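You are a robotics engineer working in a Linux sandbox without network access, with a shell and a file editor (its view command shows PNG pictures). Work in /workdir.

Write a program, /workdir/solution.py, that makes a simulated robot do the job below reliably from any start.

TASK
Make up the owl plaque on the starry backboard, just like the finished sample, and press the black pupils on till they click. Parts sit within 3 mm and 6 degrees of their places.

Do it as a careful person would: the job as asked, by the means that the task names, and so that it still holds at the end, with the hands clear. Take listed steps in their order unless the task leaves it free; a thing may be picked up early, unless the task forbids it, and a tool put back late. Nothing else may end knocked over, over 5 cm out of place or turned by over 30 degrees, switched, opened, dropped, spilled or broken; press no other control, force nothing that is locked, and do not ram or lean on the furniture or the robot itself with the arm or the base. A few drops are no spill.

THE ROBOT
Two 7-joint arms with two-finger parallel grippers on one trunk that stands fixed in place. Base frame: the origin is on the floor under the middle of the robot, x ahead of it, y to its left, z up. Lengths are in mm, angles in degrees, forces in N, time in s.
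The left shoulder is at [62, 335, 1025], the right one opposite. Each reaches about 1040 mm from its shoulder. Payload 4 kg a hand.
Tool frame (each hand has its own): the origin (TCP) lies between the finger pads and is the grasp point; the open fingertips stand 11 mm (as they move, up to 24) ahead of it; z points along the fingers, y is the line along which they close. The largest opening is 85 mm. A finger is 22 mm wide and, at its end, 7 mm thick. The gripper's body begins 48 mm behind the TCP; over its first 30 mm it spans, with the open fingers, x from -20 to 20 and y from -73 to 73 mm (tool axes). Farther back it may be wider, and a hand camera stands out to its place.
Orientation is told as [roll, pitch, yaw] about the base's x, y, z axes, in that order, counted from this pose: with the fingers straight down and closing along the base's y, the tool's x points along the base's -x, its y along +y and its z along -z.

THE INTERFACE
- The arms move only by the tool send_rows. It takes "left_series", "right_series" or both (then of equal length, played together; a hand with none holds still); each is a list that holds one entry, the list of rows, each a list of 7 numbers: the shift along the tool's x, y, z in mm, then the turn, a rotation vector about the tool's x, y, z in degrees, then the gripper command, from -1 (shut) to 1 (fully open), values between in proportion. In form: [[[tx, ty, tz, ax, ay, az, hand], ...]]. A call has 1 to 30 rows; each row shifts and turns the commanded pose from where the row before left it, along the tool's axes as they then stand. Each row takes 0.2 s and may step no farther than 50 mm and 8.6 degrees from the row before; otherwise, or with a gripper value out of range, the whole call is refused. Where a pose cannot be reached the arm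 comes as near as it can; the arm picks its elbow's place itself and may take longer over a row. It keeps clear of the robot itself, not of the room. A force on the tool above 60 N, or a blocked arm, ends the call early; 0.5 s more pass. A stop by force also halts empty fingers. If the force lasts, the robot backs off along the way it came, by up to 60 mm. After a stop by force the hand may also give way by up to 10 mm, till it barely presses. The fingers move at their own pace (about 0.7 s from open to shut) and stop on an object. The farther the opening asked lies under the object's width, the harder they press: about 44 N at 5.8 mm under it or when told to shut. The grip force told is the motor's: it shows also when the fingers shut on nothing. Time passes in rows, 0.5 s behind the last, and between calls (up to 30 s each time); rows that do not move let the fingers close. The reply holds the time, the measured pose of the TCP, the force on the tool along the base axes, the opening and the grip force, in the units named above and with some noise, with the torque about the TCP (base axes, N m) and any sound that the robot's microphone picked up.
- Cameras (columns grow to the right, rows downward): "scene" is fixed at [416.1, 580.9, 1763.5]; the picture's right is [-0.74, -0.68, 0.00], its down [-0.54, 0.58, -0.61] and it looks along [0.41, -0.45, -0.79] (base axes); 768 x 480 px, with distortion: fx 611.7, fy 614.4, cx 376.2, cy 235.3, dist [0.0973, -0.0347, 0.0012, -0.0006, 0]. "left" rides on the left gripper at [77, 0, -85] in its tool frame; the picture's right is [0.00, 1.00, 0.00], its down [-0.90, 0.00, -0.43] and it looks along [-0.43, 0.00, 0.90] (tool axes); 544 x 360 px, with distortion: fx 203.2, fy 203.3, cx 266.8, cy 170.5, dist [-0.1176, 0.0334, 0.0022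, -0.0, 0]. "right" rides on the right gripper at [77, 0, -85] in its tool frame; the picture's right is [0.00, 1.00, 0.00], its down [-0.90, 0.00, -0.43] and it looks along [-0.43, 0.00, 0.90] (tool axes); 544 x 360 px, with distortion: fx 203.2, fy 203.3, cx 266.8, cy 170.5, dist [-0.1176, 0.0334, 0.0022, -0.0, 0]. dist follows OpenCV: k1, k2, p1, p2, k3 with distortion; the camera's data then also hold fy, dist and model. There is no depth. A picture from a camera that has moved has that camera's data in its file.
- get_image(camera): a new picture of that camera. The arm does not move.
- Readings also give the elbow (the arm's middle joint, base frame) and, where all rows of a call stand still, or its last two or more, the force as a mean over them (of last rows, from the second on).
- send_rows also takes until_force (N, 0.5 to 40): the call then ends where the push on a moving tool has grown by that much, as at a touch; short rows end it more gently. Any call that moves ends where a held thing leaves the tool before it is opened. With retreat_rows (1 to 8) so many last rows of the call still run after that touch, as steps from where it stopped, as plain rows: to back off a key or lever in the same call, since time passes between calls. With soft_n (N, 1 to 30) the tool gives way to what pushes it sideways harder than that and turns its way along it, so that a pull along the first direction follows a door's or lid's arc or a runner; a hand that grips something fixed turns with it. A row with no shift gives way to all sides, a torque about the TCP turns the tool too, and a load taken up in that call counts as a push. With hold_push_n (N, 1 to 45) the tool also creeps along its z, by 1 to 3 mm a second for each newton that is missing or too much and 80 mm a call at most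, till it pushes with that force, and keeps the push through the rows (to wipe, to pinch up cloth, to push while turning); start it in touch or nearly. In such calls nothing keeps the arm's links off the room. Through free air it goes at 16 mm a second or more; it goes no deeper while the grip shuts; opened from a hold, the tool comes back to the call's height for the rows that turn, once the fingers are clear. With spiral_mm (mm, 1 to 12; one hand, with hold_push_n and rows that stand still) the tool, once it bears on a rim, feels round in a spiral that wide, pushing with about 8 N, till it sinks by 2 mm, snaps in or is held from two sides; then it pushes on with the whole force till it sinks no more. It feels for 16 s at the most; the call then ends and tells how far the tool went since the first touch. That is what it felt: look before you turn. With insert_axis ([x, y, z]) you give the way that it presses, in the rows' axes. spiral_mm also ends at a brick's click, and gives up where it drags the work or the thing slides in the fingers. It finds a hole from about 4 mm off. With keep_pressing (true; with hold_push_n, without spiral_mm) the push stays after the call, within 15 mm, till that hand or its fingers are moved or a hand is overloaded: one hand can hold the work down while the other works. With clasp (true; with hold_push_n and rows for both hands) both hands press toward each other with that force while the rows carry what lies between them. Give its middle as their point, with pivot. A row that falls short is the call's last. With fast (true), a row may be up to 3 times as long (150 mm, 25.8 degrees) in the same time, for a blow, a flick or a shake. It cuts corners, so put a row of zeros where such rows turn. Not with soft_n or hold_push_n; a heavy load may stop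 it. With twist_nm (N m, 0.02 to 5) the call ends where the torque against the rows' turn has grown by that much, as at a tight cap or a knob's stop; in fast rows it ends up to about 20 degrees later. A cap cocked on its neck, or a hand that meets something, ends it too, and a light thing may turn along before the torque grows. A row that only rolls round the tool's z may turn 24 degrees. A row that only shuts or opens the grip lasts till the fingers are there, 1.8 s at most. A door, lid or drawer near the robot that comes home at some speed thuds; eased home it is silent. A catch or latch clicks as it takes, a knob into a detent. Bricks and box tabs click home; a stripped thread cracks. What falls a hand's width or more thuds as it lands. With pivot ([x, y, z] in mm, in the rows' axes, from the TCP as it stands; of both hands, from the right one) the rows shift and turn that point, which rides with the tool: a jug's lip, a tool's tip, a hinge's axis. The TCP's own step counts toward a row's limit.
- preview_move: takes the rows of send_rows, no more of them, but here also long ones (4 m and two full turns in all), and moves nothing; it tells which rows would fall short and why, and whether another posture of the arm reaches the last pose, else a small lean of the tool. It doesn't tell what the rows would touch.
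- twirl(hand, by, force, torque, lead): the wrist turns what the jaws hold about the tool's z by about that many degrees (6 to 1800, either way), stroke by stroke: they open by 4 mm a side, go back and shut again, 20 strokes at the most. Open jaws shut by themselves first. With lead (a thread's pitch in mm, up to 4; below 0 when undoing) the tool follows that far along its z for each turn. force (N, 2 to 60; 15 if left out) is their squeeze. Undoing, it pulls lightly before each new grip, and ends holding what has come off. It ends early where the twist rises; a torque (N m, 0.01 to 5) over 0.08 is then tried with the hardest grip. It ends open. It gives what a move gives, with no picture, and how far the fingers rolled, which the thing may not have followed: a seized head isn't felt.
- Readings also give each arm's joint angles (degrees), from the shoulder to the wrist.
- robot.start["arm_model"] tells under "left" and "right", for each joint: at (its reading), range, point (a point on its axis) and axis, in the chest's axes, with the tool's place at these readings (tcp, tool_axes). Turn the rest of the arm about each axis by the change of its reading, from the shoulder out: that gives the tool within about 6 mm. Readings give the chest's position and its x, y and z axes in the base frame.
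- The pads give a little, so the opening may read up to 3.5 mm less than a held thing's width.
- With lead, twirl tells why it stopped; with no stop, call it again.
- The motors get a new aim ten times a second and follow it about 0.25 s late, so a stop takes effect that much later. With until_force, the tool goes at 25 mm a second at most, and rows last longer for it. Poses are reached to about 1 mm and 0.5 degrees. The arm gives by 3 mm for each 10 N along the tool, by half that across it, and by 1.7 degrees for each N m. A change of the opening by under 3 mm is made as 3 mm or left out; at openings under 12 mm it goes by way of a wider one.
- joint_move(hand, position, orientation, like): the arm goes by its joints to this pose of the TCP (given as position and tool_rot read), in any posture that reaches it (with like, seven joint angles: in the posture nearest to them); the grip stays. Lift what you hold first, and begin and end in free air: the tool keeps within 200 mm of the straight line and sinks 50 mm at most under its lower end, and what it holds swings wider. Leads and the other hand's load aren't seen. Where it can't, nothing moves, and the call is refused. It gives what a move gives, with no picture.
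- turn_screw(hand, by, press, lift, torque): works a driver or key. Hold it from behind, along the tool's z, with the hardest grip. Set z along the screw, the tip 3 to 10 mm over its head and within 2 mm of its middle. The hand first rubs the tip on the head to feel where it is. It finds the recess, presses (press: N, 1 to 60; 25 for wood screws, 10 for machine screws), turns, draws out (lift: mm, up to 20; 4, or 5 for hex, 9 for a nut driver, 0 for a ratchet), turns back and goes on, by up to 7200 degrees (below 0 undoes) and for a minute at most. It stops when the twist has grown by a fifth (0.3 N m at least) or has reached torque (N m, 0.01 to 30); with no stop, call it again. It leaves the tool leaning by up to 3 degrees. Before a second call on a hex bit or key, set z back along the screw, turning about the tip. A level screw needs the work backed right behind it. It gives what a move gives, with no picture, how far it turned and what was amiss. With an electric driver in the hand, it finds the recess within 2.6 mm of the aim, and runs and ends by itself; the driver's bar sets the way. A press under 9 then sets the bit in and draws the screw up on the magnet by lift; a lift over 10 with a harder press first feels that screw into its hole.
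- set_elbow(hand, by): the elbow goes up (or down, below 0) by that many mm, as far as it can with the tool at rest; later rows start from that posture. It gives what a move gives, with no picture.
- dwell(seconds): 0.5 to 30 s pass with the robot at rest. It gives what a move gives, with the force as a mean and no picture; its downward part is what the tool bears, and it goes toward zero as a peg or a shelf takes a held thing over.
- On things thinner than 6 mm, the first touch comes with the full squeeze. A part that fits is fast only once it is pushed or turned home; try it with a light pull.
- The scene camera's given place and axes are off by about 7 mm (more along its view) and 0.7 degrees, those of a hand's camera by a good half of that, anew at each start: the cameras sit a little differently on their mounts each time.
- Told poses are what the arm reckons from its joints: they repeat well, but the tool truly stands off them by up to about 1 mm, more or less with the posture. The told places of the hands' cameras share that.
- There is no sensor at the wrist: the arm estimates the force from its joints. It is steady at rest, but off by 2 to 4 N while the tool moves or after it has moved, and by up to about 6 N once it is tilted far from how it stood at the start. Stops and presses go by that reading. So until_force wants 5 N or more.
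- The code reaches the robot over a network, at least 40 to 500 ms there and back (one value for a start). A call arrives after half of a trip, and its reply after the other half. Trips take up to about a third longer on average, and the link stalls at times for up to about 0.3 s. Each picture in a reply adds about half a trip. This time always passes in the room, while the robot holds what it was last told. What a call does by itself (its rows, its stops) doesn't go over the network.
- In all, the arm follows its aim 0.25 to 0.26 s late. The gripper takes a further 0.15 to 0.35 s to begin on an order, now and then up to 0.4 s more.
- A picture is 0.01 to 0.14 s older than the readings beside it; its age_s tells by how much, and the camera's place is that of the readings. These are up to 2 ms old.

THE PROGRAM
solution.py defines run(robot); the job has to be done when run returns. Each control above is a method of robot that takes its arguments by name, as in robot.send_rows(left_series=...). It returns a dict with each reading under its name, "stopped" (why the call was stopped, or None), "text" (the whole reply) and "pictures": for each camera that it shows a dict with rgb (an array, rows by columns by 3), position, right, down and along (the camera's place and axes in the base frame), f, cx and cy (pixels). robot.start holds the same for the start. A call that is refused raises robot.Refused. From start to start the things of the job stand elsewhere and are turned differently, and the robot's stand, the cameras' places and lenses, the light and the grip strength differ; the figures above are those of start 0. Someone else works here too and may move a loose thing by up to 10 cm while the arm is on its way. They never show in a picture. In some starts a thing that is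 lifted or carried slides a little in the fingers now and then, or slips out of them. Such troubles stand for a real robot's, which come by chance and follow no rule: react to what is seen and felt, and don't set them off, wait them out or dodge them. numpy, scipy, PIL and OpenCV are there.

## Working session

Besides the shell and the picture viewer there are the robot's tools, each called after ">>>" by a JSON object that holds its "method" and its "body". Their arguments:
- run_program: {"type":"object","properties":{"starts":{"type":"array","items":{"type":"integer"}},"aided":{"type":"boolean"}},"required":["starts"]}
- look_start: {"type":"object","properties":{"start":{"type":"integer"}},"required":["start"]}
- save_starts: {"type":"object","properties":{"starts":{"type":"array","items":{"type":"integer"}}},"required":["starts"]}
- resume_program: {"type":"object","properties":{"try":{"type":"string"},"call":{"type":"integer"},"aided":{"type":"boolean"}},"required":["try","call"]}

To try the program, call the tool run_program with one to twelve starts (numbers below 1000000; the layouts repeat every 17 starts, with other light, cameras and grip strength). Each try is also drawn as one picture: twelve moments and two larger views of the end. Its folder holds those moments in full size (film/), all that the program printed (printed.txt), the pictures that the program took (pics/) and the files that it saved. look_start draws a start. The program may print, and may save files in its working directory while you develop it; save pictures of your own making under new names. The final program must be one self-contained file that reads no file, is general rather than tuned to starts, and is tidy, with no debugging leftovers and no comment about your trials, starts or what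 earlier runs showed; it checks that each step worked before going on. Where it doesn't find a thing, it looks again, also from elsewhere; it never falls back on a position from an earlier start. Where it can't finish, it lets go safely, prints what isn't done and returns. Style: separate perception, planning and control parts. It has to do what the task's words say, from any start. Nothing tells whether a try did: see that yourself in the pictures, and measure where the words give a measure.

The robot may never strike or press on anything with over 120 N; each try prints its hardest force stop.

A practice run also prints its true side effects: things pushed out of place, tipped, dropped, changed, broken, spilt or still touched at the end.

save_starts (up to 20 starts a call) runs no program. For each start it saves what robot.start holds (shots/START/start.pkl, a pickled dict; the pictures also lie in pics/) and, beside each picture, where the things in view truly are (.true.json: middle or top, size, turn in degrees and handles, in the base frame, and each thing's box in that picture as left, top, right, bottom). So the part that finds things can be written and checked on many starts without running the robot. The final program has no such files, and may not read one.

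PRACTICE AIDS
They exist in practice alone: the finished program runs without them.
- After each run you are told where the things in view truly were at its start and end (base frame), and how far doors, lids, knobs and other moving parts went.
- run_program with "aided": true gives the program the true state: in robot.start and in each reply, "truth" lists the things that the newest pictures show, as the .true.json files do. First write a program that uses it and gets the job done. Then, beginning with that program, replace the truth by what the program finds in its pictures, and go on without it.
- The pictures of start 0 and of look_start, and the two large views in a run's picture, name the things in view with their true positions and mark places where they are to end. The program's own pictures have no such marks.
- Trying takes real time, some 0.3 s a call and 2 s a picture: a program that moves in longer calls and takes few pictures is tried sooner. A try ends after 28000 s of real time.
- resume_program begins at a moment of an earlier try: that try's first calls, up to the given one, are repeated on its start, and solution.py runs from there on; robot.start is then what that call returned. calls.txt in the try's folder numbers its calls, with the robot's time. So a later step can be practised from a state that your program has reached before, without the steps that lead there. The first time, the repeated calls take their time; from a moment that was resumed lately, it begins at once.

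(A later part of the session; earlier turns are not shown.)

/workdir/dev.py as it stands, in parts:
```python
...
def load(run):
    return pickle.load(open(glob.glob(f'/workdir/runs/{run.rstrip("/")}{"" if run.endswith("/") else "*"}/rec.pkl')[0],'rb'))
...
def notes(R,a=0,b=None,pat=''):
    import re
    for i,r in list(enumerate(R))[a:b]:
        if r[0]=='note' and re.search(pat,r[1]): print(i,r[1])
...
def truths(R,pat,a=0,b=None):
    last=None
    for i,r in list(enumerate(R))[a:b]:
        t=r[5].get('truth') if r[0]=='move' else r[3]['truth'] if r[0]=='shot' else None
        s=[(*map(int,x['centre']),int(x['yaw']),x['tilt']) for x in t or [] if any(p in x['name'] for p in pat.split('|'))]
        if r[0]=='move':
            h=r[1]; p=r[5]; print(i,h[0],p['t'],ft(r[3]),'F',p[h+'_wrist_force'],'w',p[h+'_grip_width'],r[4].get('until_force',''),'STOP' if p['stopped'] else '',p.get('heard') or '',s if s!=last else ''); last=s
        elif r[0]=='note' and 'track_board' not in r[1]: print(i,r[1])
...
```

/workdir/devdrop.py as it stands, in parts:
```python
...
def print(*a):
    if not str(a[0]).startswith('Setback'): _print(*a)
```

```bash
cd /workdir && python3 -c "
from dev import *
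R=load('018_start4/')
truths(R,'beak',117,168)
print()
truths(R,'beak',1096,1180)
" | cut -c1-200 | grep -v "fit "
```

```text
117 LOCATE beak near [676.0, -35.6, 0.0, -69.3]: [([637.6, -93.9, 6.8, 160.6], 90, 0.67), ([637.6, -93.9, 6.8, 160.7], 90, 0.65)]
118 PLAN beak right at [637.6, -93.9, 6.8, 160.6] w10 head/tilt [-22.0, 0.0] cost 6.9 stop RESCUE
119 r 207.2 [640.9, -90.9, 90.6, -22.6, -0.3] F [-0.9, 0.7, -0.2] w 85.2    [(640, -89, 766, -18, 90)]
123 PLAN beak right at [638.0, -93.2, 6.8, 161.1] w10 head/tilt [-22.0, 0.0] cost 6.3 stop RESCUE
124 r 209.4 [640.5, -89.5, 52.8, -22.5, 0.4] F [-0.9, 0.9, 0.1] w 26.0    
125 r 211.2 [641.0, -89.2, 34.9, -22.5, 0.4] F [-1.0, 0.6, 1.5] w 26.0 6.0   
126 r 212.7 [641.0, -89.2, 34.9, -22.5, 0.4] F [-0.9, 0.6, 1.4] w 9.2    [(640, -89, 767, -22, 90)]
127 r 215.7 [562.0, -135.7, 62.1, 21.3, -0.3] F [0.0, 0.1, -0.3] w 9.2    [(561, -135, 794, 21, 90)]
128 r 217.7 [569.6, -155.4, 50.8, 21.6, 0.3] F [-1.1, -0.7, -0.3] w 9.2    [(561, -136, 791, -29, 135)]
129 r 220.0 [569.8, -155.0, 29.7, 21.6, 0.3] F [-0.8, -0.9, 0.6] w 9.2 6.0   [(561, -135, 770, -29, 135)]
130 r 221.2 [569.8, -155.0, 29.9, 21.6, 0.3] F [-0.7, -0.9, 0.7] w 16.4    [(560, -131, 766, 22, 90)]
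131 r 223.0 [575.4, -169.0, 48.0, 21.1, -0.2] F [-0.9, -0.6, -1.7] w 16.4    
132 r 225.4 [562.1, -135.4, 87.3, 21.5, 0.0] F [-0.2, -0.3, 1.1] w 16.4    
133 r 229.8 [539.8, -101.6, 110.6, -59.3, -0.3] F [-0.1, 0.0, -0.5] w 85.2    
135 r 233.7 [519.7, -155.5, 129.8, 21.0, -0.1] F [-1.0, 1.3, -0.3] w 85.2    
137 r 237.6 [571.4, -184.8, 110.1, 100.7, -0.0] F [-0.9, 0.7, -0.6] w 85.2    
141 LOCATE beak near [562.6, -140.1, 6.5, 149.9]: [([560.4, -137.0, 7.7, -159.3], 90, 0.81), ([560.4, -137.0, 7.8, -159.1], 90, 0.81)]
142 FLIP done
143 PLAN beak right at [560.4, -137.0, 7.7, -159.3] w10 head/tilt [22.0, 0.0] cost 5.5 stop RESCUE
144 r 247.4 [560.3, -132.3, 81.4, 22.8, 0.0] F [-1.1, 0.3, 0.1] w 85.2    
148 PLAN beak right at [560.3, -137.1, 7.7, -158.3] w9 head/tilt [22.0, -0.0] cost 4.7 stop RESCUE
149 r 249.8 [560.2, -132.6, 43.7, 22.4, -0.2] F [-0.7, 1.5, 0.7] w 25.2    
150 r 251.6 [560.0, -132.2, 25.4, 22.4, -0.2] F [0.6, 0.2, 2.0] w 25.2 6.0   
151 r 253.0 [560.0, -132.3, 25.5, 22.4, -0.2] F [0.7, 0.4, 1.6] w 8.8    [(560, -132, 767, 21, 91)]
152 r 254.9 [562.1, -135.3, 52.0, 21.4, 0.2] F [-1.4, 1.6, -0.9] w 8.8    [(562, -135, 793, 21, 90)]
153 r 256.9 [557.4, -123.6, 48.9, 21.5, -0.3] F [-0.2, 0.3, 1.6] w 8.8    [(562, -135, 796, 74, 46)]
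154 r 259.1 [557.9, -124.3, 30.3, 21.6, -0.4] F [0.4, 0.4, 2.8] w 8.8 6.0   [(563, -136, 777, 74, 46)]
155 r 260.7 [557.8, -124.3, 30.4, 21.0, 0.2] F [0.6, 0.6, 1.9] w 15.2    [(563, -140, 766, 21, 90)]
156 r 262.4 [551.4, -109.0, 46.2, 21.5, -0.3] F [0.4, -0.3, 0.0] w 15.2    
157 r 264.8 [561.7, -136.2, 77.2, 21.3, 0.1] F [-1.7, -0.1, 0.4] w 15.2    
158 r 269.4 [539.0, -101.1, 110.3, -58.9, -0.3] F [-0.3, 0.2, 0.0] w 84.8    
160 r 273.3 [520.4, -155.7, 130.1, 21.2, 0.1] F [0.5, 0.6, -0.4] w 84.8    
162 r 277.0 [571.5, -183.6, 110.2, 100.8, -0.1] F [-0.9, 0.0, 0.9] w 84.8    
166 LOCATE beak near [562.2, -139.6, 21.0, -106.5]: [([563.8, -145.3, 7.1, -158.0], 90, 0.95), ([563.8, -145.3, 7.2, -157.9], 90, 0.94)]
167 FLIP done

1096 FLIP done
1097 PLAN beak right at [560.8, -196.0, 7.2, -167.0] w10 head/tilt [15.0, 0.0] cost 5.5 stop RESCUE
1098 r 1557.2 [561.4, -191.2, 80.9, 14.9, -0.1] F [-0.9, 0.8, 1.4] w 85.2    [(561, -190, 766, 12, 90)]
1102 PLAN beak right at [560.8, -196.1, 7.1, -167.3] w10 head/tilt [15.0, 0.0] cost 4.8 stop RESCUE
1103 r 1559.5 [561.2, -191.0, 43.6, 15.0, -0.1] F [-0.9, 0.5, 1.9] w 25.6    
1104 r 1561.2 [561.6, -191.3, 25.2, 15.0, -0.1] F [0.0, 0.3, 2.0] w 25.6 6.0   
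1105 r 1562.6 [561.6, -191.3, 25.4, 15.0, -0.1] F [0.3, 0.2, 2.1] w 9.2    [(561, -191, 767, 15, 90)]
1106 r 1564.6 [562.1, -208.6, 52.9, 14.2, 0.4] F [-0.9, 0.8, 0.1] w 8.8    [(562, -208, 794, 13, 91)]
1107 r 1566.6 [566.0, -220.3, 49.0, 13.7, -0.2] F [-0.2, -0.1, 0.8] w 8.8    [(562, -206, 796, -39, 135)]
1108 r 1568.8 [565.8, -220.4, 30.2, 13.7, -0.2] F [-0.3, 0.2, 2.2] w 8.8 6.0   [(562, -206, 777, -39, 135)]
1109 r 1570.0 [565.7, -220.4, 30.1, 13.6, -0.3] F [-0.3, 0.2, 2.3] w 15.2    [(559, -192, 764, 76, 0)]
1110 r 1571.7 [569.7, -236.6, 46.7, 14.1, 0.2] F [-0.8, 0.0, -0.8] w 15.2    
1111 r 1574.1 [562.4, -207.3, 77.2, 14.0, 0.1] F [-0.1, -0.1, 0.2] w 15.2    
1112 r 1578.7 [544.4, -169.9, 110.3, -66.5, -0.1] F [-0.5, -0.4, 1.0] w 84.8    
1114 r 1582.6 [517.5, -221.3, 130.2, 13.5, -0.0] F [0.1, 0.9, 0.2] w 84.8    
1116 r 1586.5 [564.0, -256.7, 110.7, 93.6, -0.1] F [-1.7, 0.7, 0.5] w 84.8    
1118 LOCATE beak near [561.5, -211.3, 14.2, 140.8]: [([556.9, -192.5, -0.9, 76.2], 0, 0.99), ([557.0, -192.5, -0.9, 76.4], 0, 0.99)]
1119 FLIP done
1120 PLAN beak right at [556.9, -192.5, 0.0, 76.2] w17 head/tilt [8.0, 0.0] cost 0.7 stop RESCUE
1121 r 1595.8 [558.8, -192.0, 80.2, 7.6, -0.1] F [-0.7, -0.7, 0.8] w 84.8    
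1123 PLAN beak right at [557.0, -192.4, 0.0, 75.2] w17 head/tilt [8.0, 0.0] cost 0.0 stop RESCUE
1124 r 1598.2 [558.8, -192.3, 44.4, 7.6, 0.1] F [-1.2, -0.2, 1.5] w 34.0    
1125 r 1600.2 [558.6, -191.9, 25.6, 7.6, 0.1] F [-1.1, 0.8, 1.5] w 34.0 6.0   
1126 r 1601.5 [558.5, -191.9, 25.6, 7.6, 0.1] F [-1.2, 0.8, 1.5] w 16.0    [(559, -193, 765, 69, 1)]
1127 r 1603.8 [537.9, -182.9, 51.9, 17.0, -0.2] F [0.3, 0.9, 0.4] w 16.0    [(539, -183, 791, 79, 0)]
1128 r 1604.7 [537.8, -183.3, 46.8, 17.5, 0.3] F [-0.2, 0.5, 1.7] w 16.0    [(539, -184, 786, 79, 1)]
1129 r 1606.9 [538.3, -183.7, 26.9, 17.5, 0.3] F [-0.4, 0.4, 1.2] w 16.0 6.0   [(539, -184, 766, 79, 1)]
1130 r 1608.1 [538.3, -183.7, 27.1, 17.5, 0.3] F [-0.4, 0.4, 1.2] w 22.8    [(540, -184, 764, 78, 0)]
1131 r 1609.8 [537.8, -183.0, 51.1, 17.0, -0.1] F [-0.5, 0.8, -0.1] w 22.8    
1132 r 1611.2 [538.5, -183.6, 77.0, 17.5, 0.1] F [0.1, 0.0, -0.3] w 22.8    
1133 r 1616.0 [516.2, -143.7, 110.0, -62.9, -0.1] F [0.2, 0.2, 1.2] w 85.2    
1135 r 1619.9 [494.3, -197.3, 129.4, 17.3, -0.1] F [-0.2, 1.3, -0.4] w 85.2    
1137 r 1623.8 [542.6, -229.8, 110.2, 96.9, 0.0] F [-1.2, 2.0, 0.3] w 85.2    
1139 LOCATE beak near [537.0, -184.4, 1.3, 85.1]: [([538.1, -184.8, -0.8, 77.6], 0, 0.95), ([538.1, -184.8, -0.8, 77.5], 0, 0.94)]
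1140 FLIP done
1141 SETBACK in advance: no grip will do for the beak
1142 PLAN beak right at [538.1, -184.8, 0.0, 77.6] w17 head/tilt [15.0, 0.0] cost 0.7 stop RESCUE
1143 r 1631.4 [539.1, -183.5, 80.6, 15.1, 0.1] F [-0.8, -0.1, 0.3] w 85.2    
1145 PLAN beak right at [538.1, -184.6, 0.0, 77.7] w17 head/tilt [15.0, 0.0] cost 0.0 stop RESCUE
1146 r 1633.5 [539.2, -183.7, 43.0, 15.1, 0.0] F [-0.8, -0.5, 1.9] w 32.0    
1147 r 1635.3 [539.8, -184.1, 25.9, 15.0, -0.0] F [0.0, 0.8, 0.6] w 32.0 6.0   
1148 r 1636.5 [539.7, -184.2, 25.7, 15.0, 0.1] F [-1.4, 0.3, 0.3] w 16.0    [(540, -185, 765, 76, 1)]
1149 r 1638.4 [538.3, -182.7, 52.4, 17.3, 0.0] F [-0.5, 1.0, 1.1] w 16.0    [(539, -183, 792, 78, 0)]
1150 r 1639.4 [537.7, -183.5, 46.7, 17.3, -0.1] F [-0.1, -0.3, 0.1] w 16.0    [(538, -184, 786, 78, 0)]
1151 r 1641.6 [537.9, -183.5, 27.2, 17.3, -0.1] F [-0.9, 0.5, 1.8] w 16.0 6.0   [(538, -184, 767, 78, 0)]
1152 r 1642.8 [537.7, -183.6, 27.1, 17.3, -0.1] F [-0.9, 0.6, 1.7] w 22.8    [(538, -184, 764, 77, 0)]
1153 r 1644.5 [538.2, -183.3, 51.3, 17.3, 0.1] F [0.5, -0.3, 0.0] w 22.8    
1154 r 1645.9 [538.7, -183.5, 76.6, 17.3, -0.1] F [-1.2, 0.2, 0.5] w 22.8    
1155 r 1650.5 [515.5, -143.3, 109.2, -63.1, -0.1] F [-0.3, 0.7, 1.1] w 85.2    
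1157 r 1654.4 [493.4, -197.8, 131.2, 17.3, 0.1] F [-0.3, 0.9, 0.8] w 85.2    
1159 r 1658.3 [541.6, -227.4, 109.8, 97.6, 0.0] F [-1.2, 1.3, 0.4] w 85.2    
1161 LOCATE beak near [536.2, -183.7, 1.5, 80.0]: [([536.5, -184.4, -0.8, 77.4], 0, 0.99), ([536.4, -184.5, -0.8, 77.3], 0, 0.99)]
1162 FLIP done
1163 PLAN beak right at [536.5, -184.4, 0.0, 77.4] w27 head/tilt [75.0, 0.0] cost 0.7 stop RESCUE
1164 r 1663.4 [538.6, -185.0, 80.2, 75.0, 0.1] F [-0.4, 0.2, 0.2] w 85.2    
1166 PLAN beak right at [536.9, -184.3, 0.0, 77.6] w27 head/tilt [75.0, 0.0] cost 0.0 stop RESCUE
1167 r 1665.8 [538.4, -184.9, 42.9, 75.0, -0.0] F [-0.5, 0.4, 0.4] w 42.8    
1168 r 1667.5 [538.8, -185.3, 25.9, 75.0, -0.0] F [0.3, 0.8, 2.5] w 42.8 6.0   
1169 r 1668.5 [538.8, -185.2, 24.8, 75.0, -0.0] F [-0.2, 0.1, 1.5] w 42.8    
1170 r 1670.4 [538.8, -185.2, 24.8, 75.0, -0.0] F [-0.2, 0.2, 1.4] w 26.0    [(538, -184, 765, 78, 0)]
1171 r 1673.7 [538.1, -184.7, 51.6, 17.4, 0.1] F [-1.5, 0.9, 0.8] w 26.0    [(538, -184, 791, 20, 0)]
1172 r 1674.7 [537.5, -184.9, 46.3, 16.9, 0.0] F [0.0, 0.1, 0.7] w 26.0    [(538, -184, 786, 19, 0)]
1173 r 1677.0 [537.7, -184.4, 26.1, 16.9, -0.1] F [-1.9, 0.6, 1.3] w 26.0 6.0   [(538, -184, 766, 19, 0)]
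1174 r 1678.2 [537.7, -184.4, 26.0, 16.9, -0.1] F [-1.9, 0.5, 1.2] w 32.8    [(538, -184, 764, 19, 0)]
1175 r 1680.0 [537.8, -185.1, 50.6, 17.4, -0.1] F [-0.7, 1.2, 0.0] w 32.8    
1176 r 1681.4 [537.4, -184.6, 75.5, 17.4, 0.0] F [-1.0, 0.7, -0.7] w 32.8    
1177 r 1685.8 [517.0, -142.5, 109.8, -62.7, 0.1] F [-1.2, -0.1, -0.4] w 85.2    
1179 r 1689.7 [494.2, -196.2, 129.3, 17.4, -0.1] F [0.8, 1.1, 0.9] w 85.2    
```

```bash
cd /workdir && python3 -c "
from dev import *
R=load('018_start16/')
notes(R,0,None,'cal |ENGAGE|DRIVE|SEATED')
print()
truths(R,'beak|backb',160,215)
" | cut -c1-220 | grep -v "fit "
```

```text
85 ENGAGE head right True misses [] at [0.0, -0.5, -0.1] rel 0.0
86 DRIVE head True at [0.0, -0.5, -0.1] 
93 SEATED head 1.4
177 ENGAGE beak left False misses [[0.1, 0.1], [-0.6, -0.8], [1.3, -0.7]] at [1.5, -0.7, 13.6] rel 0.0
188 ENGAGE beak left True misses [[0.1, 0.1], [-0.6, -0.8], [1.3, -0.7]] at [-0.4, 0.5, 9.7] rel 0.0
191 DRIVE beak False at [-0.4, 0.4, 13.7] 
207 ENGAGE beak left True misses [[0.1, 0.1], [-0.6, -0.8], [1.3, -0.7]] at [-0.3, 1.0, 9.6] rel 0.0
209 DRIVE beak True at [-0.2, 1.2, -0.2] 
216 SEATED beak -1.0
296 ENGAGE left eye disc left False misses [[0.2, 0.4], [-0.8, 0.1], [0.2, -1.0]] at [0.0, -1.0, 18.3] rel 0.0
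310 ENGAGE left eye disc left True misses [[0.2, 0.4], [-0.8, 0.1], [0.2, -1.0], [1.7, -0.2]] at [-0.4, 1.5, 13.9] rel 0.0
312 DRIVE left eye disc True at [0.8, 1.0, -1.1] 
319 SEATED left eye disc 0.2
396 ENGAGE right eye disc left True misses [[0.0, -0.3]] at [-0.4, 1.2, 13.3] rel 0.0
398 DRIVE right eye disc True at [0.8, 0.9, -0.6] 
405 SEATED right eye disc -1.1
429 ENGAGE left wing left True misses [] at [0.1, -0.3, -0.2] rel 0.0
430 DRIVE left wing True at [0.1, -0.3, -0.2] 
437 SEATED left wing -0.7
480 ENGAGE right wing left True misses [[0.9, 0.1], [0.2, -0.0]] at [-0.8, -0.1, -0.7] rel 0.0
481 DRIVE right wing True at [-0.8, -0.1, -0.7] 
488 SEATED right wing -0.2
509 ENGAGE branch left True misses [] at [0.6, -0.1, 0.2] rel 0.0
510 DRIVE branch True at [0.6, -0.1, 0.2] 
517 SEATED branch 1.3
545 ENGAGE feet right True misses [] at [0.2, -0.4, 8.8] rel 0.0
547 DRIVE feet True at [-0.0, 0.9, -0.1] 
554 SEATED feet 0.1
593 ENGAGE body left False misses [[-1.0, 0.3], [0.8, -0.6], [0.0, 0.5]] at [0.0, 0.6, 22.0] rel 9.6
613 ENGAGE body left False misses [[-1.0, 0.3], [0.8, -0.6], [0.0, 0.5], [-1.1, -1.2], [0.5, -0.8], [0.1, 0.6]] at [1.1, 1.1, 22.0] rel 9.7
633 ENGAGE body left True misses [[-1.0, 0.3], [0.8, -0.6], [0.0, 0.5], [-1.1, -1.2], [0.5, -0.8], [0.1, 0.6], [1.5, 0.6], [-0.5, -0.6]] at [-0.7, 1.3, 9.8] rel 9.9
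634 DRIVE body True at [-0.7, 1.3, 9.8] 
641 SEATED body -0.7
646 SEATED body -0.8
658 SEATED body -0.9
744 ENGAGE heart left False misses [[0.0, 0.5], [-0.1, -0.6], [0.9, -0.2]] at [1.2, -0.3, 13.9] rel 0.0
756 ENGAGE heart left True misses [[0.0, 0.5], [-0.1, -0.6], [0.9, -0.2]] at [-0.4, 0.8, 0.5] rel 0.0
757 DRIVE heart True at [-0.4, 0.8, 0.5] 
764 SEATED heart -0.7
845 ENGAGE left pupil left True misses [[0.0, -0.4]] at [-1.1, 1.0, 4.7] rel 0.0
847 DRIVE left pupil True at [0.0, 0.2, 0.0] click
854 SEATED left pupil 0.8
910 ENGAGE right pupil right True misses [] at [0.2, -0.5, 1.6] rel 0.0
912 DRIVE right pupil True at [0.5, -0.7, 0.6] click
919 SEATED right pupil 0.9

166 l 321.9 [624.9, 79.7, 58.5, -27.4, 0.0] F [-1.1, -0.4, 0.8] w 16.1    [(600, 80, 777, -90, 0), (624, 78, 797, -88, 0)]
167 l 324.0 [624.7, 79.7, 54.6, -27.4, 0.0] F [0.6, 0.1, 1.4] w 16.1 6.0 STOP  [(600, 80, 777, -90, 0), (624, 78, 793, -88, 0)]
168 l 325.3 [624.8, 79.3, 57.8, -27.4, 0.0] F [-0.6, 1.3, -0.3] w 16.1    [(600, 80, 777, -90, 0), (624, 78, 797, -88, 0)]
169 l 326.6 [624.0, 79.0, 57.6, -26.9, 0.7] F [0.5, 0.4, -0.6] w 16.1    [(600, 80, 777, -90, 0), (623, 78, 796, -88, 1)]
170 l 328.5 [623.7, 78.9, 54.6, -26.9, 0.7] F [1.4, -0.4, -0.2] w 16.1 6.0 STOP  [(600, 80, 777, -90, 0), (623, 78, 793, -88, 1)]
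171 l 329.8 [624.5, 79.5, 57.3, -26.9, 0.7] F [1.2, 0.1, -1.8] w 16.1    [(600, 80, 777, -90, 0), (624, 78, 796, -88, 1)]
172 l 331.1 [625.1, 78.5, 58.0, -27.4, 0.0] F [0.4, 0.2, 0.0] w 16.1    [(600, 80, 777, -90, 0), (624, 77, 797, -88, 0)]
173 l 332.5 [625.3, 79.9, 58.2, -27.4, 0.0] F [1.5, -1.0, -1.0] w 16.1    [(600, 80, 777, -90, 0), (625, 79, 797, -88, 0)]
174 l 333.8 [625.8, 79.0, 57.2, -27.4, 0.2] F [-0.3, -0.1, 0.2] w 16.1    [(600, 80, 777, -90, 0), (625, 78, 796, -88, 1)]
175 l 335.8 [625.8, 78.8, 54.7, -27.4, 0.2] F [-0.6, -0.7, 1.9] w 16.1 6.0 STOP  [(600, 80, 777, -90, 0), (625, 78, 793, -88, 1)]
176 l 337.1 [625.9, 78.8, 57.9, -27.4, 0.3] F [2.0, 0.5, 1.1] w 16.1    [(600, 80, 777, -90, 0), (625, 78, 797, -88, 1)]
177 ENGAGE beak left False misses [[0.1, 0.1], [-0.6, -0.8], [1.3, -0.7]] at [1.5, -0.7, 13.6] rel 0.0
178 l 339.2 [624.0, 79.8, 59.6, -27.3, 0.6] F [1.5, -0.5, 0.9] w 16.1    [(600, 80, 777, -90, 0), (624, 79, 799, -88, 1)]
186 l 341.2 [624.3, 80.1, 57.4, -27.4, 0.1] F [0.5, -0.7, 0.8] w 16.1    [(600, 80, 777, -90, 0), (624, 79, 796, -88, 0)]
187 l 343.3 [624.4, 79.7, 53.7, -27.4, 0.2] F [-0.6, 0.3, 1.5] w 16.1 6.0 STOP  [(600, 80, 777, -90, 0), (624, 78, 793, -88, 0)]
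188 ENGAGE beak left True misses [[0.1, 0.1], [-0.6, -0.8], [1.3, -0.7]] at [-0.4, 0.5, 9.7] rel 0.0
189 l 345.4 [624.2, 79.9, 53.4, -27.4, 0.1] F [-2.9, 0.1, 1.1] w 16.1 12 STOP  [(600, 80, 777, -90, 0), (624, 79, 792, -88, 0)]
190 l 346.7 [624.4, 79.6, 57.7, -27.4, 0.2] F [1.7, 0.4, -0.8] w 16.1    [(600, 80, 777, -90, 0), (624, 78, 796, -88, 0)]
191 DRIVE beak False at [-0.4, 0.4, 13.7] 
192 l 348.8 [624.7, 79.6, 60.1, -27.4, 0.2] F [2.0, 0.4, -0.4] w 16.1    [(600, 80, 777, -90, 0), (624, 78, 799, -88, 0)]
200 l 350.8 [623.8, 80.5, 57.3, -27.3, 0.6] F [0.8, 0.5, 1.5] w 16.1    [(600, 80, 777, -90, 0), (623, 79, 796, -88, 1)]
201 l 352.1 [624.4, 79.3, 57.1, -27.4, 0.4] F [-0.8, -0.4, -0.3] w 16.1    [(600, 80, 777, -90, 0), (624, 78, 796, -88, 1)]
202 l 353.4 [624.6, 81.1, 58.4, -27.4, 0.6] F [1.4, -0.8, 0.1] w 16.1    [(600, 80, 777, -90, 0), (624, 80, 797, -88, 1)]
203 l 354.7 [623.6, 80.3, 56.9, -27.4, 0.1] F [0.0, -0.3, 3.0] w 16.1    [(600, 80, 777, -90, 0), (623, 79, 796, -88, 0)]
204 l 356.1 [624.0, 79.6, 58.4, -27.4, 0.7] F [1.5, 0.7, 0.8] w 16.1    [(600, 80, 777, -90, 0), (624, 78, 797, -88, 1)]
205 l 357.4 [624.6, 80.3, 56.7, -27.4, 0.5] F [-0.4, -0.3, 1.3] w 16.1    [(600, 80, 777, -90, 0), (624, 79, 796, -88, 1)]
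206 l 359.2 [624.4, 80.4, 53.5, -27.4, 0.5] F [1.6, -0.6, -1.1] w 16.1 6.0 STOP  [(600, 80, 777, -90, 0), (624, 79, 792, -88, 1)]
207 ENGAGE beak left True misses [[0.1, 0.1], [-0.6, -0.8], [1.3, -0.7]] at [-0.3, 1.0, 9.6] rel 0.0
208 l 362.1 [624.5, 80.6, 43.7, -27.4, 0.5] F [-0.8, -2.0, 1.6] w 16.1 12 STOP  [(600, 80, 777, -90, 0), (624, 79, 783, -88, 0)]
209 DRIVE beak True at [-0.2, 1.2, -0.2] 
210 l 363.9 [624.7, 80.9, 43.5, -27.4, 0.2] F [-0.1, -2.3, -0.6] w 22.8    [(600, 80, 777, -90, 0), (623, 79, 782, -88, 0)]
211 l 365.6 [624.4, 81.1, 63.3, -27.4, 0.3] F [0.1, -0.7, -1.7] w 22.8    
212 l 367.5 [623.9, 80.0, 98.8, -27.3, 0.5] F [0.0, -0.4, -0.3] w 84.9    
```

```bash
cd /workdir && wc -l src/*.py && cat build.sh && cat ed.py && cat src/a_models.py
```

```text
  333 src/a_models.py
  492 src/b_perception.py
  490 src/c_planning.py
  175 src/d_control.py
  558 src/e_job.py
 2048 total
#!/bin/sh
cd /workdir; cat src/[a-z]_*.py > final.py
if [ "$1" = final ]; then cp final.py solution.py; else { cat final.py; python3 - "$@" <<'P'
import sys
h=open('/workdir/devhooks.py').read()
if len(sys.argv)>1: h+='\n_WHICH=%r\n'%sys.argv[2].split(',')+open('/workdir/devdrop.py').read()
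print(open('/workdir/devtail.py').read().replace("exec(open('/workdir/devhooks.py').read())",h))
P
} > solution.py; fi
python3 -c "import solution" && wc -l final.py
def sub(f,a,b,n=1):
    s=open(f).read(); assert s.count(a)>=1,(f,a); assert n==0 or s.count(a)==n,(f,a,s.count(a)); open(f,'w').write(s.replace(a,b))
def cut(f,a,b,new):
    s=open(f).read(); i=s.index(a); j=s.index(b,i); open(f,'w').write(s[:i]+new+s[j:])
A,B,C,D,J=[f'/workdir/src/{x}.py' for x in('a_models','b_perception','c_planning','d_control','e_job')]
"""Makes up the owl plaque: sets every part on its pegs and presses the pupils home.

Lengths are in mm, angles in degrees, forces in N. A pose is a 4 x 4 matrix.
The file has five sections: models, perception, planning, control and the job.
"""
from collections import Counter
from copy import copy
from dataclasses import dataclass, field, replace
from functools import cached_property, lru_cache
from itertools import product

import cv2
import numpy as np
from numpy.linalg import inv, norm
from scipy.optimize import least_squares
from scipy.spatial.transform import Rotation

# ======================================================================================
# Models: poses, the hand, the parts and the plaque
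# ======================================================================================


def frame(x=0.0, y=0.0, z=0.0, yaw=0.0):
    """A level pose."""
    c, s = np.cos(np.radians(yaw)), np.sin(np.radians(yaw))
    return np.array([[c, -s, 0, x], [s, c, 0, y], [0, 0, 1, z], [0, 0, 0, 1.0]])


def twist(step):
    """The pose given by a shift and a rotation vector."""
    pose = np.eye(4)
    pose[:3, :3] = cv2.Rodrigues(np.radians(np.asarray(step[3:6], float)))[0]
    pose[:3, 3] = step[:3]
    return pose


def untwist(pose):
    """The shift and rotation vector of a pose."""
    return np.r_[pose[:3, 3], Rotation.from_matrix(pose[:3, :3]).as_rotvec(degrees=True)]


def apply(pose, points):
    return np.asarray(points, float) @ pose[:3, :3].T + pose[:3, 3]


def raised(pose, height):
    return frame(z=height) @ pose


def yaw_of(pose):
    return np.degrees(np.arctan2(pose[1, 0], pose[0, 0]))


def lean_of(pose):
    """The angle between a pose's z axis and the vertical."""
    return np.degrees(np.arccos(np.clip(pose[2, 2], -1, 1)))


def levelled(pose, z):
    return frame(pose[0, 3], pose[1, 3], z, yaw_of(pose))


def wrap(angle, period=360.0):
    return (angle + period / 2) % period - period / 2


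def gap(a, b):
    """The level distance between two poses."""
    return norm(a[:2, 3] - b[:2, 3])


def at_height(points, z):
    return np.c_[points, np.full(len(points), float(z))]


def tool_pose(position, heading, tilt=0.0):
    """The fingers down, the camera's side toward heading, and leaning that way by tilt."""
    return frame(*position, heading) @ twist([0, 0, 0, 0, -tilt, 0]) @ np.diag([1.0, -1, -1, 1])


def heading_and_tilt(tool):
    return wrap(np.degrees(np.arctan2(tool[1, 1], tool[0, 1])) + 90), np.degrees(np.arcsin(tool[2, 0]))


# ---- The hand, in its tool frame ----

FULL_OPENING = 85.0
PAD_HALF_WIDTH = 11.0
PAD_THICKNESS = 7.5


def fingertip(opening):
    """How far the fingertips stand ahead of the TCP: the fingers swing on 57.5 mm links."""
    return np.sqrt(57.49 ** 2 - (37 - (FULL_OPENING - opening) / 2) ** 2) - 33


def box(xs, ys, zs):
    return np.array(list(product(xs, ys, zs)), float)


def hand_solids(opening):
    """The corners of convex solids that make up the hand: two pads, two linkages, the palm."""
    half, tip = opening / 2, fingertip(opening)
    pad = np.vstack([box((-PAD_HALF_WIDTH, PAD_HALF_WIDTH), (half, half + PAD_THICKNESS), (tip - 38, tip)),
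                     box((-7, 7), (half + 13,), (tip - 38, tip - 18))])
    linkage = np.vstack([box((-17, 17), (half + 2, half + 13), (tip - 42,)),
                         box((-13, 13), (half + 29,), (tip - 47,)),
                         box((-19, 19), (6, 58 + half / 3), (-80,))])
    mirror = [1, -1, 1]
    return [pad, pad * mirror, linkage, linkage * mirror, box((-22, 22), (-42, 42), (-100, -50))]


# ---- The parts; each frame lies in the underside, midway between the holes ----

THICKNESS = 9.0
HOLE_RADIUS = 3.4


def oval(x, y, rx, ry=None, count=72):
    turn = np.linspace(0, 2 * np.pi, count, endpoint=False)
    return np.c_[x + rx * np.cos(turn), y + (ry or rx) * np.sin(turn)]


def hull(*point_sets):
    return cv2.convexHull(np.vstack(point_sets).astype(np.float32))[:, 0].astype(float)


def slab(x0, x1, y0, y1, radius=0.05):
    return hull(*[oval(x, y, radius) for x in (x0 + radius, x1 - radius) for y in (y0 + radius, y1 - radius)])


def mirrored(*pieces):
    return [*pieces, *[hull(piece * [-1, 1]) for piece in pieces]]


def rim(polygon, spacing):
    """Evenly spaced points and outward normals round a convex polygon, without its sharp corners."""
    closed = np.vstack([polygon, polygon[:1]])
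    run = np.r_[0, np.cumsum(norm(np.diff(closed, axis=0), axis=1))]
    count = max(8, round(run[-1] / spacing))
    stations = (np.arange(count) + 0.5) * run[-1] / count

    def point(shift):
        return np.stack([np.interp((stations + shift) % run[-1], run, closed[:, i]) for i in (0, 1)], 1)

    chord = point(0.8) - point(-0.8)
    smooth = norm(chord, axis=1) > 1.55
    normals = np.c_[chord[:, 1], -chord[:, 0]] / norm(chord, axis=1)[:, None]
    return point(0)[smooth], normals[smooth]


def depth_in(polygon, points):
    """How far points lie inside a convex polygon; negative outside."""
    contour = polygon.astype(np.float32)
    return np.array([cv2.pointPolygonTest(contour, (float(x), float(y)), True) for x, y in points])


@dataclass
class Grip:
    """Where the fingers may close on a part: the middle, the line's angle and the width."""
    x: float
    y: float
    angle: float
    width: float
    cost: float = 0.0
    height: float = 0.0


@dataclass(eq=False)
class Kind:
    """A flat part: convex pieces, holes through it, pegs (outline, top) standing on it, and the directions
    of the flanks it can stand on. A part that is not flat has the points of its body."""
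    name: str
    colour: str
    pieces: list
    holes: list = field(default_factory=list)
    grips: list = field(default_factory=list)
    period: float = 360.0
    pegs: list = field(default_factory=list)
    flanks: tuple = ()
    body: np.ndarray = None

    @property
    def height(self):
        return self.solids[0][:, 2].max()

    @cached_property
    def radius(self):
        return norm(np.vstack(self.pieces), axis=1).max()

    @cached_property
    def plugged(self):
        """The part as it looks on its pegs, which hide the holes."""
        return replace(self, holes=[])

    @cached_property
    def solids(self):
        """The corners of the convex solids that make up the part, without its pegs."""
        if self.body is not None:
            return [self.body]
        return [np.vstack([at_height(piece, 0), at_height(piece, THICKNESS)]) for piece in self.pieces]

    @cached_property
    def skin(self):
        """Points all over the part's flanks."""
        if self.body is not None:
            return self.body
        outline = np.vstack([np.vstack([piece[::1 + len(piece) // 80], rim(piece, 1)[0]]) for piece in self.pieces])
        return np.vstack([at_height(outline, z) for z in np.linspace(0, THICKNESS, 7)])

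    @cached_property
    def postures(self):
        """Each way to rest on the table, upright first: the part's pose, and the shape that it then has."""
        tips = [(90, flank) for flank in self.flanks] + [(180, 0)] * (self.body is not None)
        found = [(np.eye(4), self)]
        for roll, flank in tips:
            pose = twist([0, 0, 0, 0, roll, 0]) @ frame(yaw=-flank)
            points = apply(pose, self.skin)
            pose[:3, 3] = -np.r_[points[:, :2].mean(axis=0), points[:, 2].min()]
            outline = hull(apply(pose, self.skin)[:, :2])
            found.append((pose, Kind(self.name, self.colour, [outline], period=360 if roll == 90 else 0)))
        return found

    @cached_property
    def edges(self):
        """Points on the top face's edges, normals out of the wood, and which of them rim a hole."""
        found = []
        for piece in self.pieces:
            points, normals = rim(piece, np.clip(self.radius / 20, 1.2, 4))
            free = np.ones(len(points), bool)
            for other in self.pieces:
                if other is not piece:
                    free &= depth_in(other, points + 0.3 * normals) < -0.8
            found.append(np.c_[points, normals, np.zeros(len(points))][free])
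        for hole in self.holes:
            points, normals = rim(hole, 1.2)
            found.append(np.c_[points, -normals, np.ones(len(points))])
        found = np.vstack(found)
        return at_height(found[:, :2], THICKNESS), at_height(found[:, 2:4], 0), found[:, 4] > 0

    @cached_property
    def footprint(self):
        """A grid of points that covers the underside."""
        line = np.arange(-self.radius, self.radius, np.clip(self.radius / 10, 1.5, 6))
        grid = np.array(list(product(line, line)))
        inside = np.max([depth_in(piece, grid) for piece in self.pieces], axis=0) > 0
        return at_height(grid[inside], 0)


def bores(*centres):
    return [oval(x, y, HOLE_RADIUS) for x, y in centres]


def dowels(height, *centres):
    return [(oval(x, y, 3.0, count=12), THICKNESS + height) for x, y in centres]


def round_grips(width):
    return [Grip(0, 0, angle, width) for angle in range(0, 180, 15)]


def turned_body(profile):
    """Points on a round body, from the (radius, height) of rings on it."""
    return np.vstack([at_height(oval(0, 0, radius), z) for radius, z in profile])


BOARD = Kind("backboard", "blue", [slab(-75, 75, -100.25, 99.75, 14)], pegs=[
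    *dowels(24.5, (-22, 47), (22, 47)),
    *dowels(20, (0, -20.3), (0, -38.3), (-17, -81.5), (17, -81.5)),
    *dowels(11, (-45.05, -13.45), (45.05, -13.45), (-48.45, -37.25), (48.45, -37.25))])
BRANCH = Kind("branch", "green", [slab(-66, 66, -9, 9, 8.99)], bores((-17, 0), (17, 0)),
              [Grip(0, 0, 90, 18)], period=180, flanks=(90,))
BODY = Kind("body", "brown", [oval(0, 0, 29, 39)], bores((0, -9), (0, 9)),
            [Grip(0, 0, 0, 58), Grip(0, 0, 90, 78, cost=4)], period=180)
HEAD = Kind("head", "brown",
            [slab(-48, 48, -34, 23, 24), *mirrored(hull([(44.4, 11.5), (19.7, 23), (25, 10)], oval(44.1, 35.5, 1.5)))],
            bores((-22, 0), (22, 0)),
            [Grip(0, -5.5, 90, 57), Grip(0, -22, 0, 5, cost=5, height=THICKNESS),
             Grip(0, -22, 90, 5, cost=5, height=THICKNESS)],
            pegs=[(slab(-2.5, 2.5, -24.5, -19.5), 20.0)])
WING = Kind("wing", "teal", [hull(oval(0, 6, 13, 26), oval(0, -35.7, 2.1))], bores((0, -12), (0, 12)),
            [Grip(0, 6, 0, 26)])
FEET = Kind("feet", "brown",
            [slab(-10, 10, -5.3, 5.3),
             *mirrored(slab(5.5, 28.5, -6, 6), *[oval(x, y, 4.5) for x in (10, 17, 24) for y in (-6, 6)])],
            bores((-17, 0), (17, 0)),
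            [Grip(0, 0, 0, 57), Grip(0, 0, 90, 21, cost=1)], period=180, flanks=(90,))
HEART = Kind("heart", "pink", mirrored(hull(oval(9.6, 10.6, 13), oval(0, -21.6, 2))), bores((0, -9), (0, 9)),
             [Grip(3.3, 6.1, 35.7, 41.6), Grip(-3.3, 6.1, -35.7, 41.6), Grip(0, 10.6, 0, 45.2, cost=1)],
             flanks=(-35.7, 90))
BEAK = Kind("beak", "brown", [hull(*[oval(x, y, 1) for x, y in ((0, 10.4), (-8.2, 0.9), (8.2, 0.9), (0, -14.2))])],
            [slab(-2.9, 2.9, -2.9, 2.9)],
            [Grip(1.9, -2.5, 28.5, 16.4), Grip(-1.9, -2.5, -28.5, 16.4), Grip(0, 0.9, 0, 18.4, cost=2)],
            flanks=(-28.5, 49.2))
EYE = Kind("eye disc", "white", [oval(0, 0, 19)], bores((0, 0)), round_grips(38), period=0, flanks=(0,))
PUPIL = Kind("pupil", "black", [oval(0, 0, 8.8)], [], round_grips(18), period=0, flanks=(0,), body=turned_body(
    [*((8.8, z) for z in np.linspace(0, 9, 7)), (6.5, 10.8), (3.5, 11.7), (0.5, 12)]))

STARS = at_height([
    (28.39, 82.31), (-17.54, 75.1), (52.26, 73.19), (32.42, 70.97), (48.44, 60.82), (-57.44, 56.15),
    (15.54, 55.65), (58.15, 54.03), (-57.33, 48.17), (51.32, 41.17), (27.24, 37.98), (-51.68, 37.14),
    (-27.97, 33.93), (24.76, 24.03), (-61.76, 23.77), (48.31, 19.38), (8.57, 18.18), (-56.13, 12.03),
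    (-15.05, -3.28), (-39.59, -8.67), (34.88, -12.58), (54.2, -15.96), (-9.6, -16.25), (64.23, -23.01),
    (-40.51, -24.29), (-29.8, -27.66), (45.57, -29.3), (-64.93, -38.49), (64.35, -38.64), (-27.87, -44.88),
    (-44.14, -45.81), (-9.83, -47.94), (-3.94, -50.62), (39.68, -53.65), (25.3, -59.28), (-0.88, -64.65),
    (-39.54, -66.4), (32.93, -84.33), (-68.81, -87.58)], THICKNESS)


@dataclass(eq=False)
class Place:
    """Where a part belongs on the backboard, how far the pegs rise above it, and what must be there first."""
    name: str
    kind: Kind
    pose: np.ndarray
    peg_length: float
    needs: tuple = ()


PLACES = [
    Place("head", HEAD, frame(0, 47, 9), 24.5),
    Place("beak", BEAK, frame(0, 24.95, 18), 11, ("head",)),
    Place("left eye disc", EYE, frame(-22, 47, 18), 15.5, ("head",)),
    Place("right eye disc", EYE, frame(22, 47, 18), 15.5, ("head",)),
    Place("left wing", WING, frame(-46.75, -25.35, 9, -8.1), 11),
    Place("right wing", WING, frame(46.75, -25.35, 9, 8.1), 11),
    Place("branch", BRANCH, frame(0, -81.5, 9), 20),
    Place("feet", FEET, frame(0, -81.5, 18), 11, ("branch",)),
    Place("body", BODY, frame(0, -29.3, 9), 20, ("left wing", "right wing")),
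    Place("heart", HEART, frame(0, -29.3, 18), 11, ("body",)),
    Place("left pupil", PUPIL, frame(-22, 47, 27), 6.5, ("left eye disc",)),
    Place("right pupil", PUPIL, frame(22, 47, 27), 6.5, ("right eye disc",)),
]
KINDS = sorted(dict.fromkeys(place.kind for place in PLACES), key=lambda kind: -kind.radius)
```

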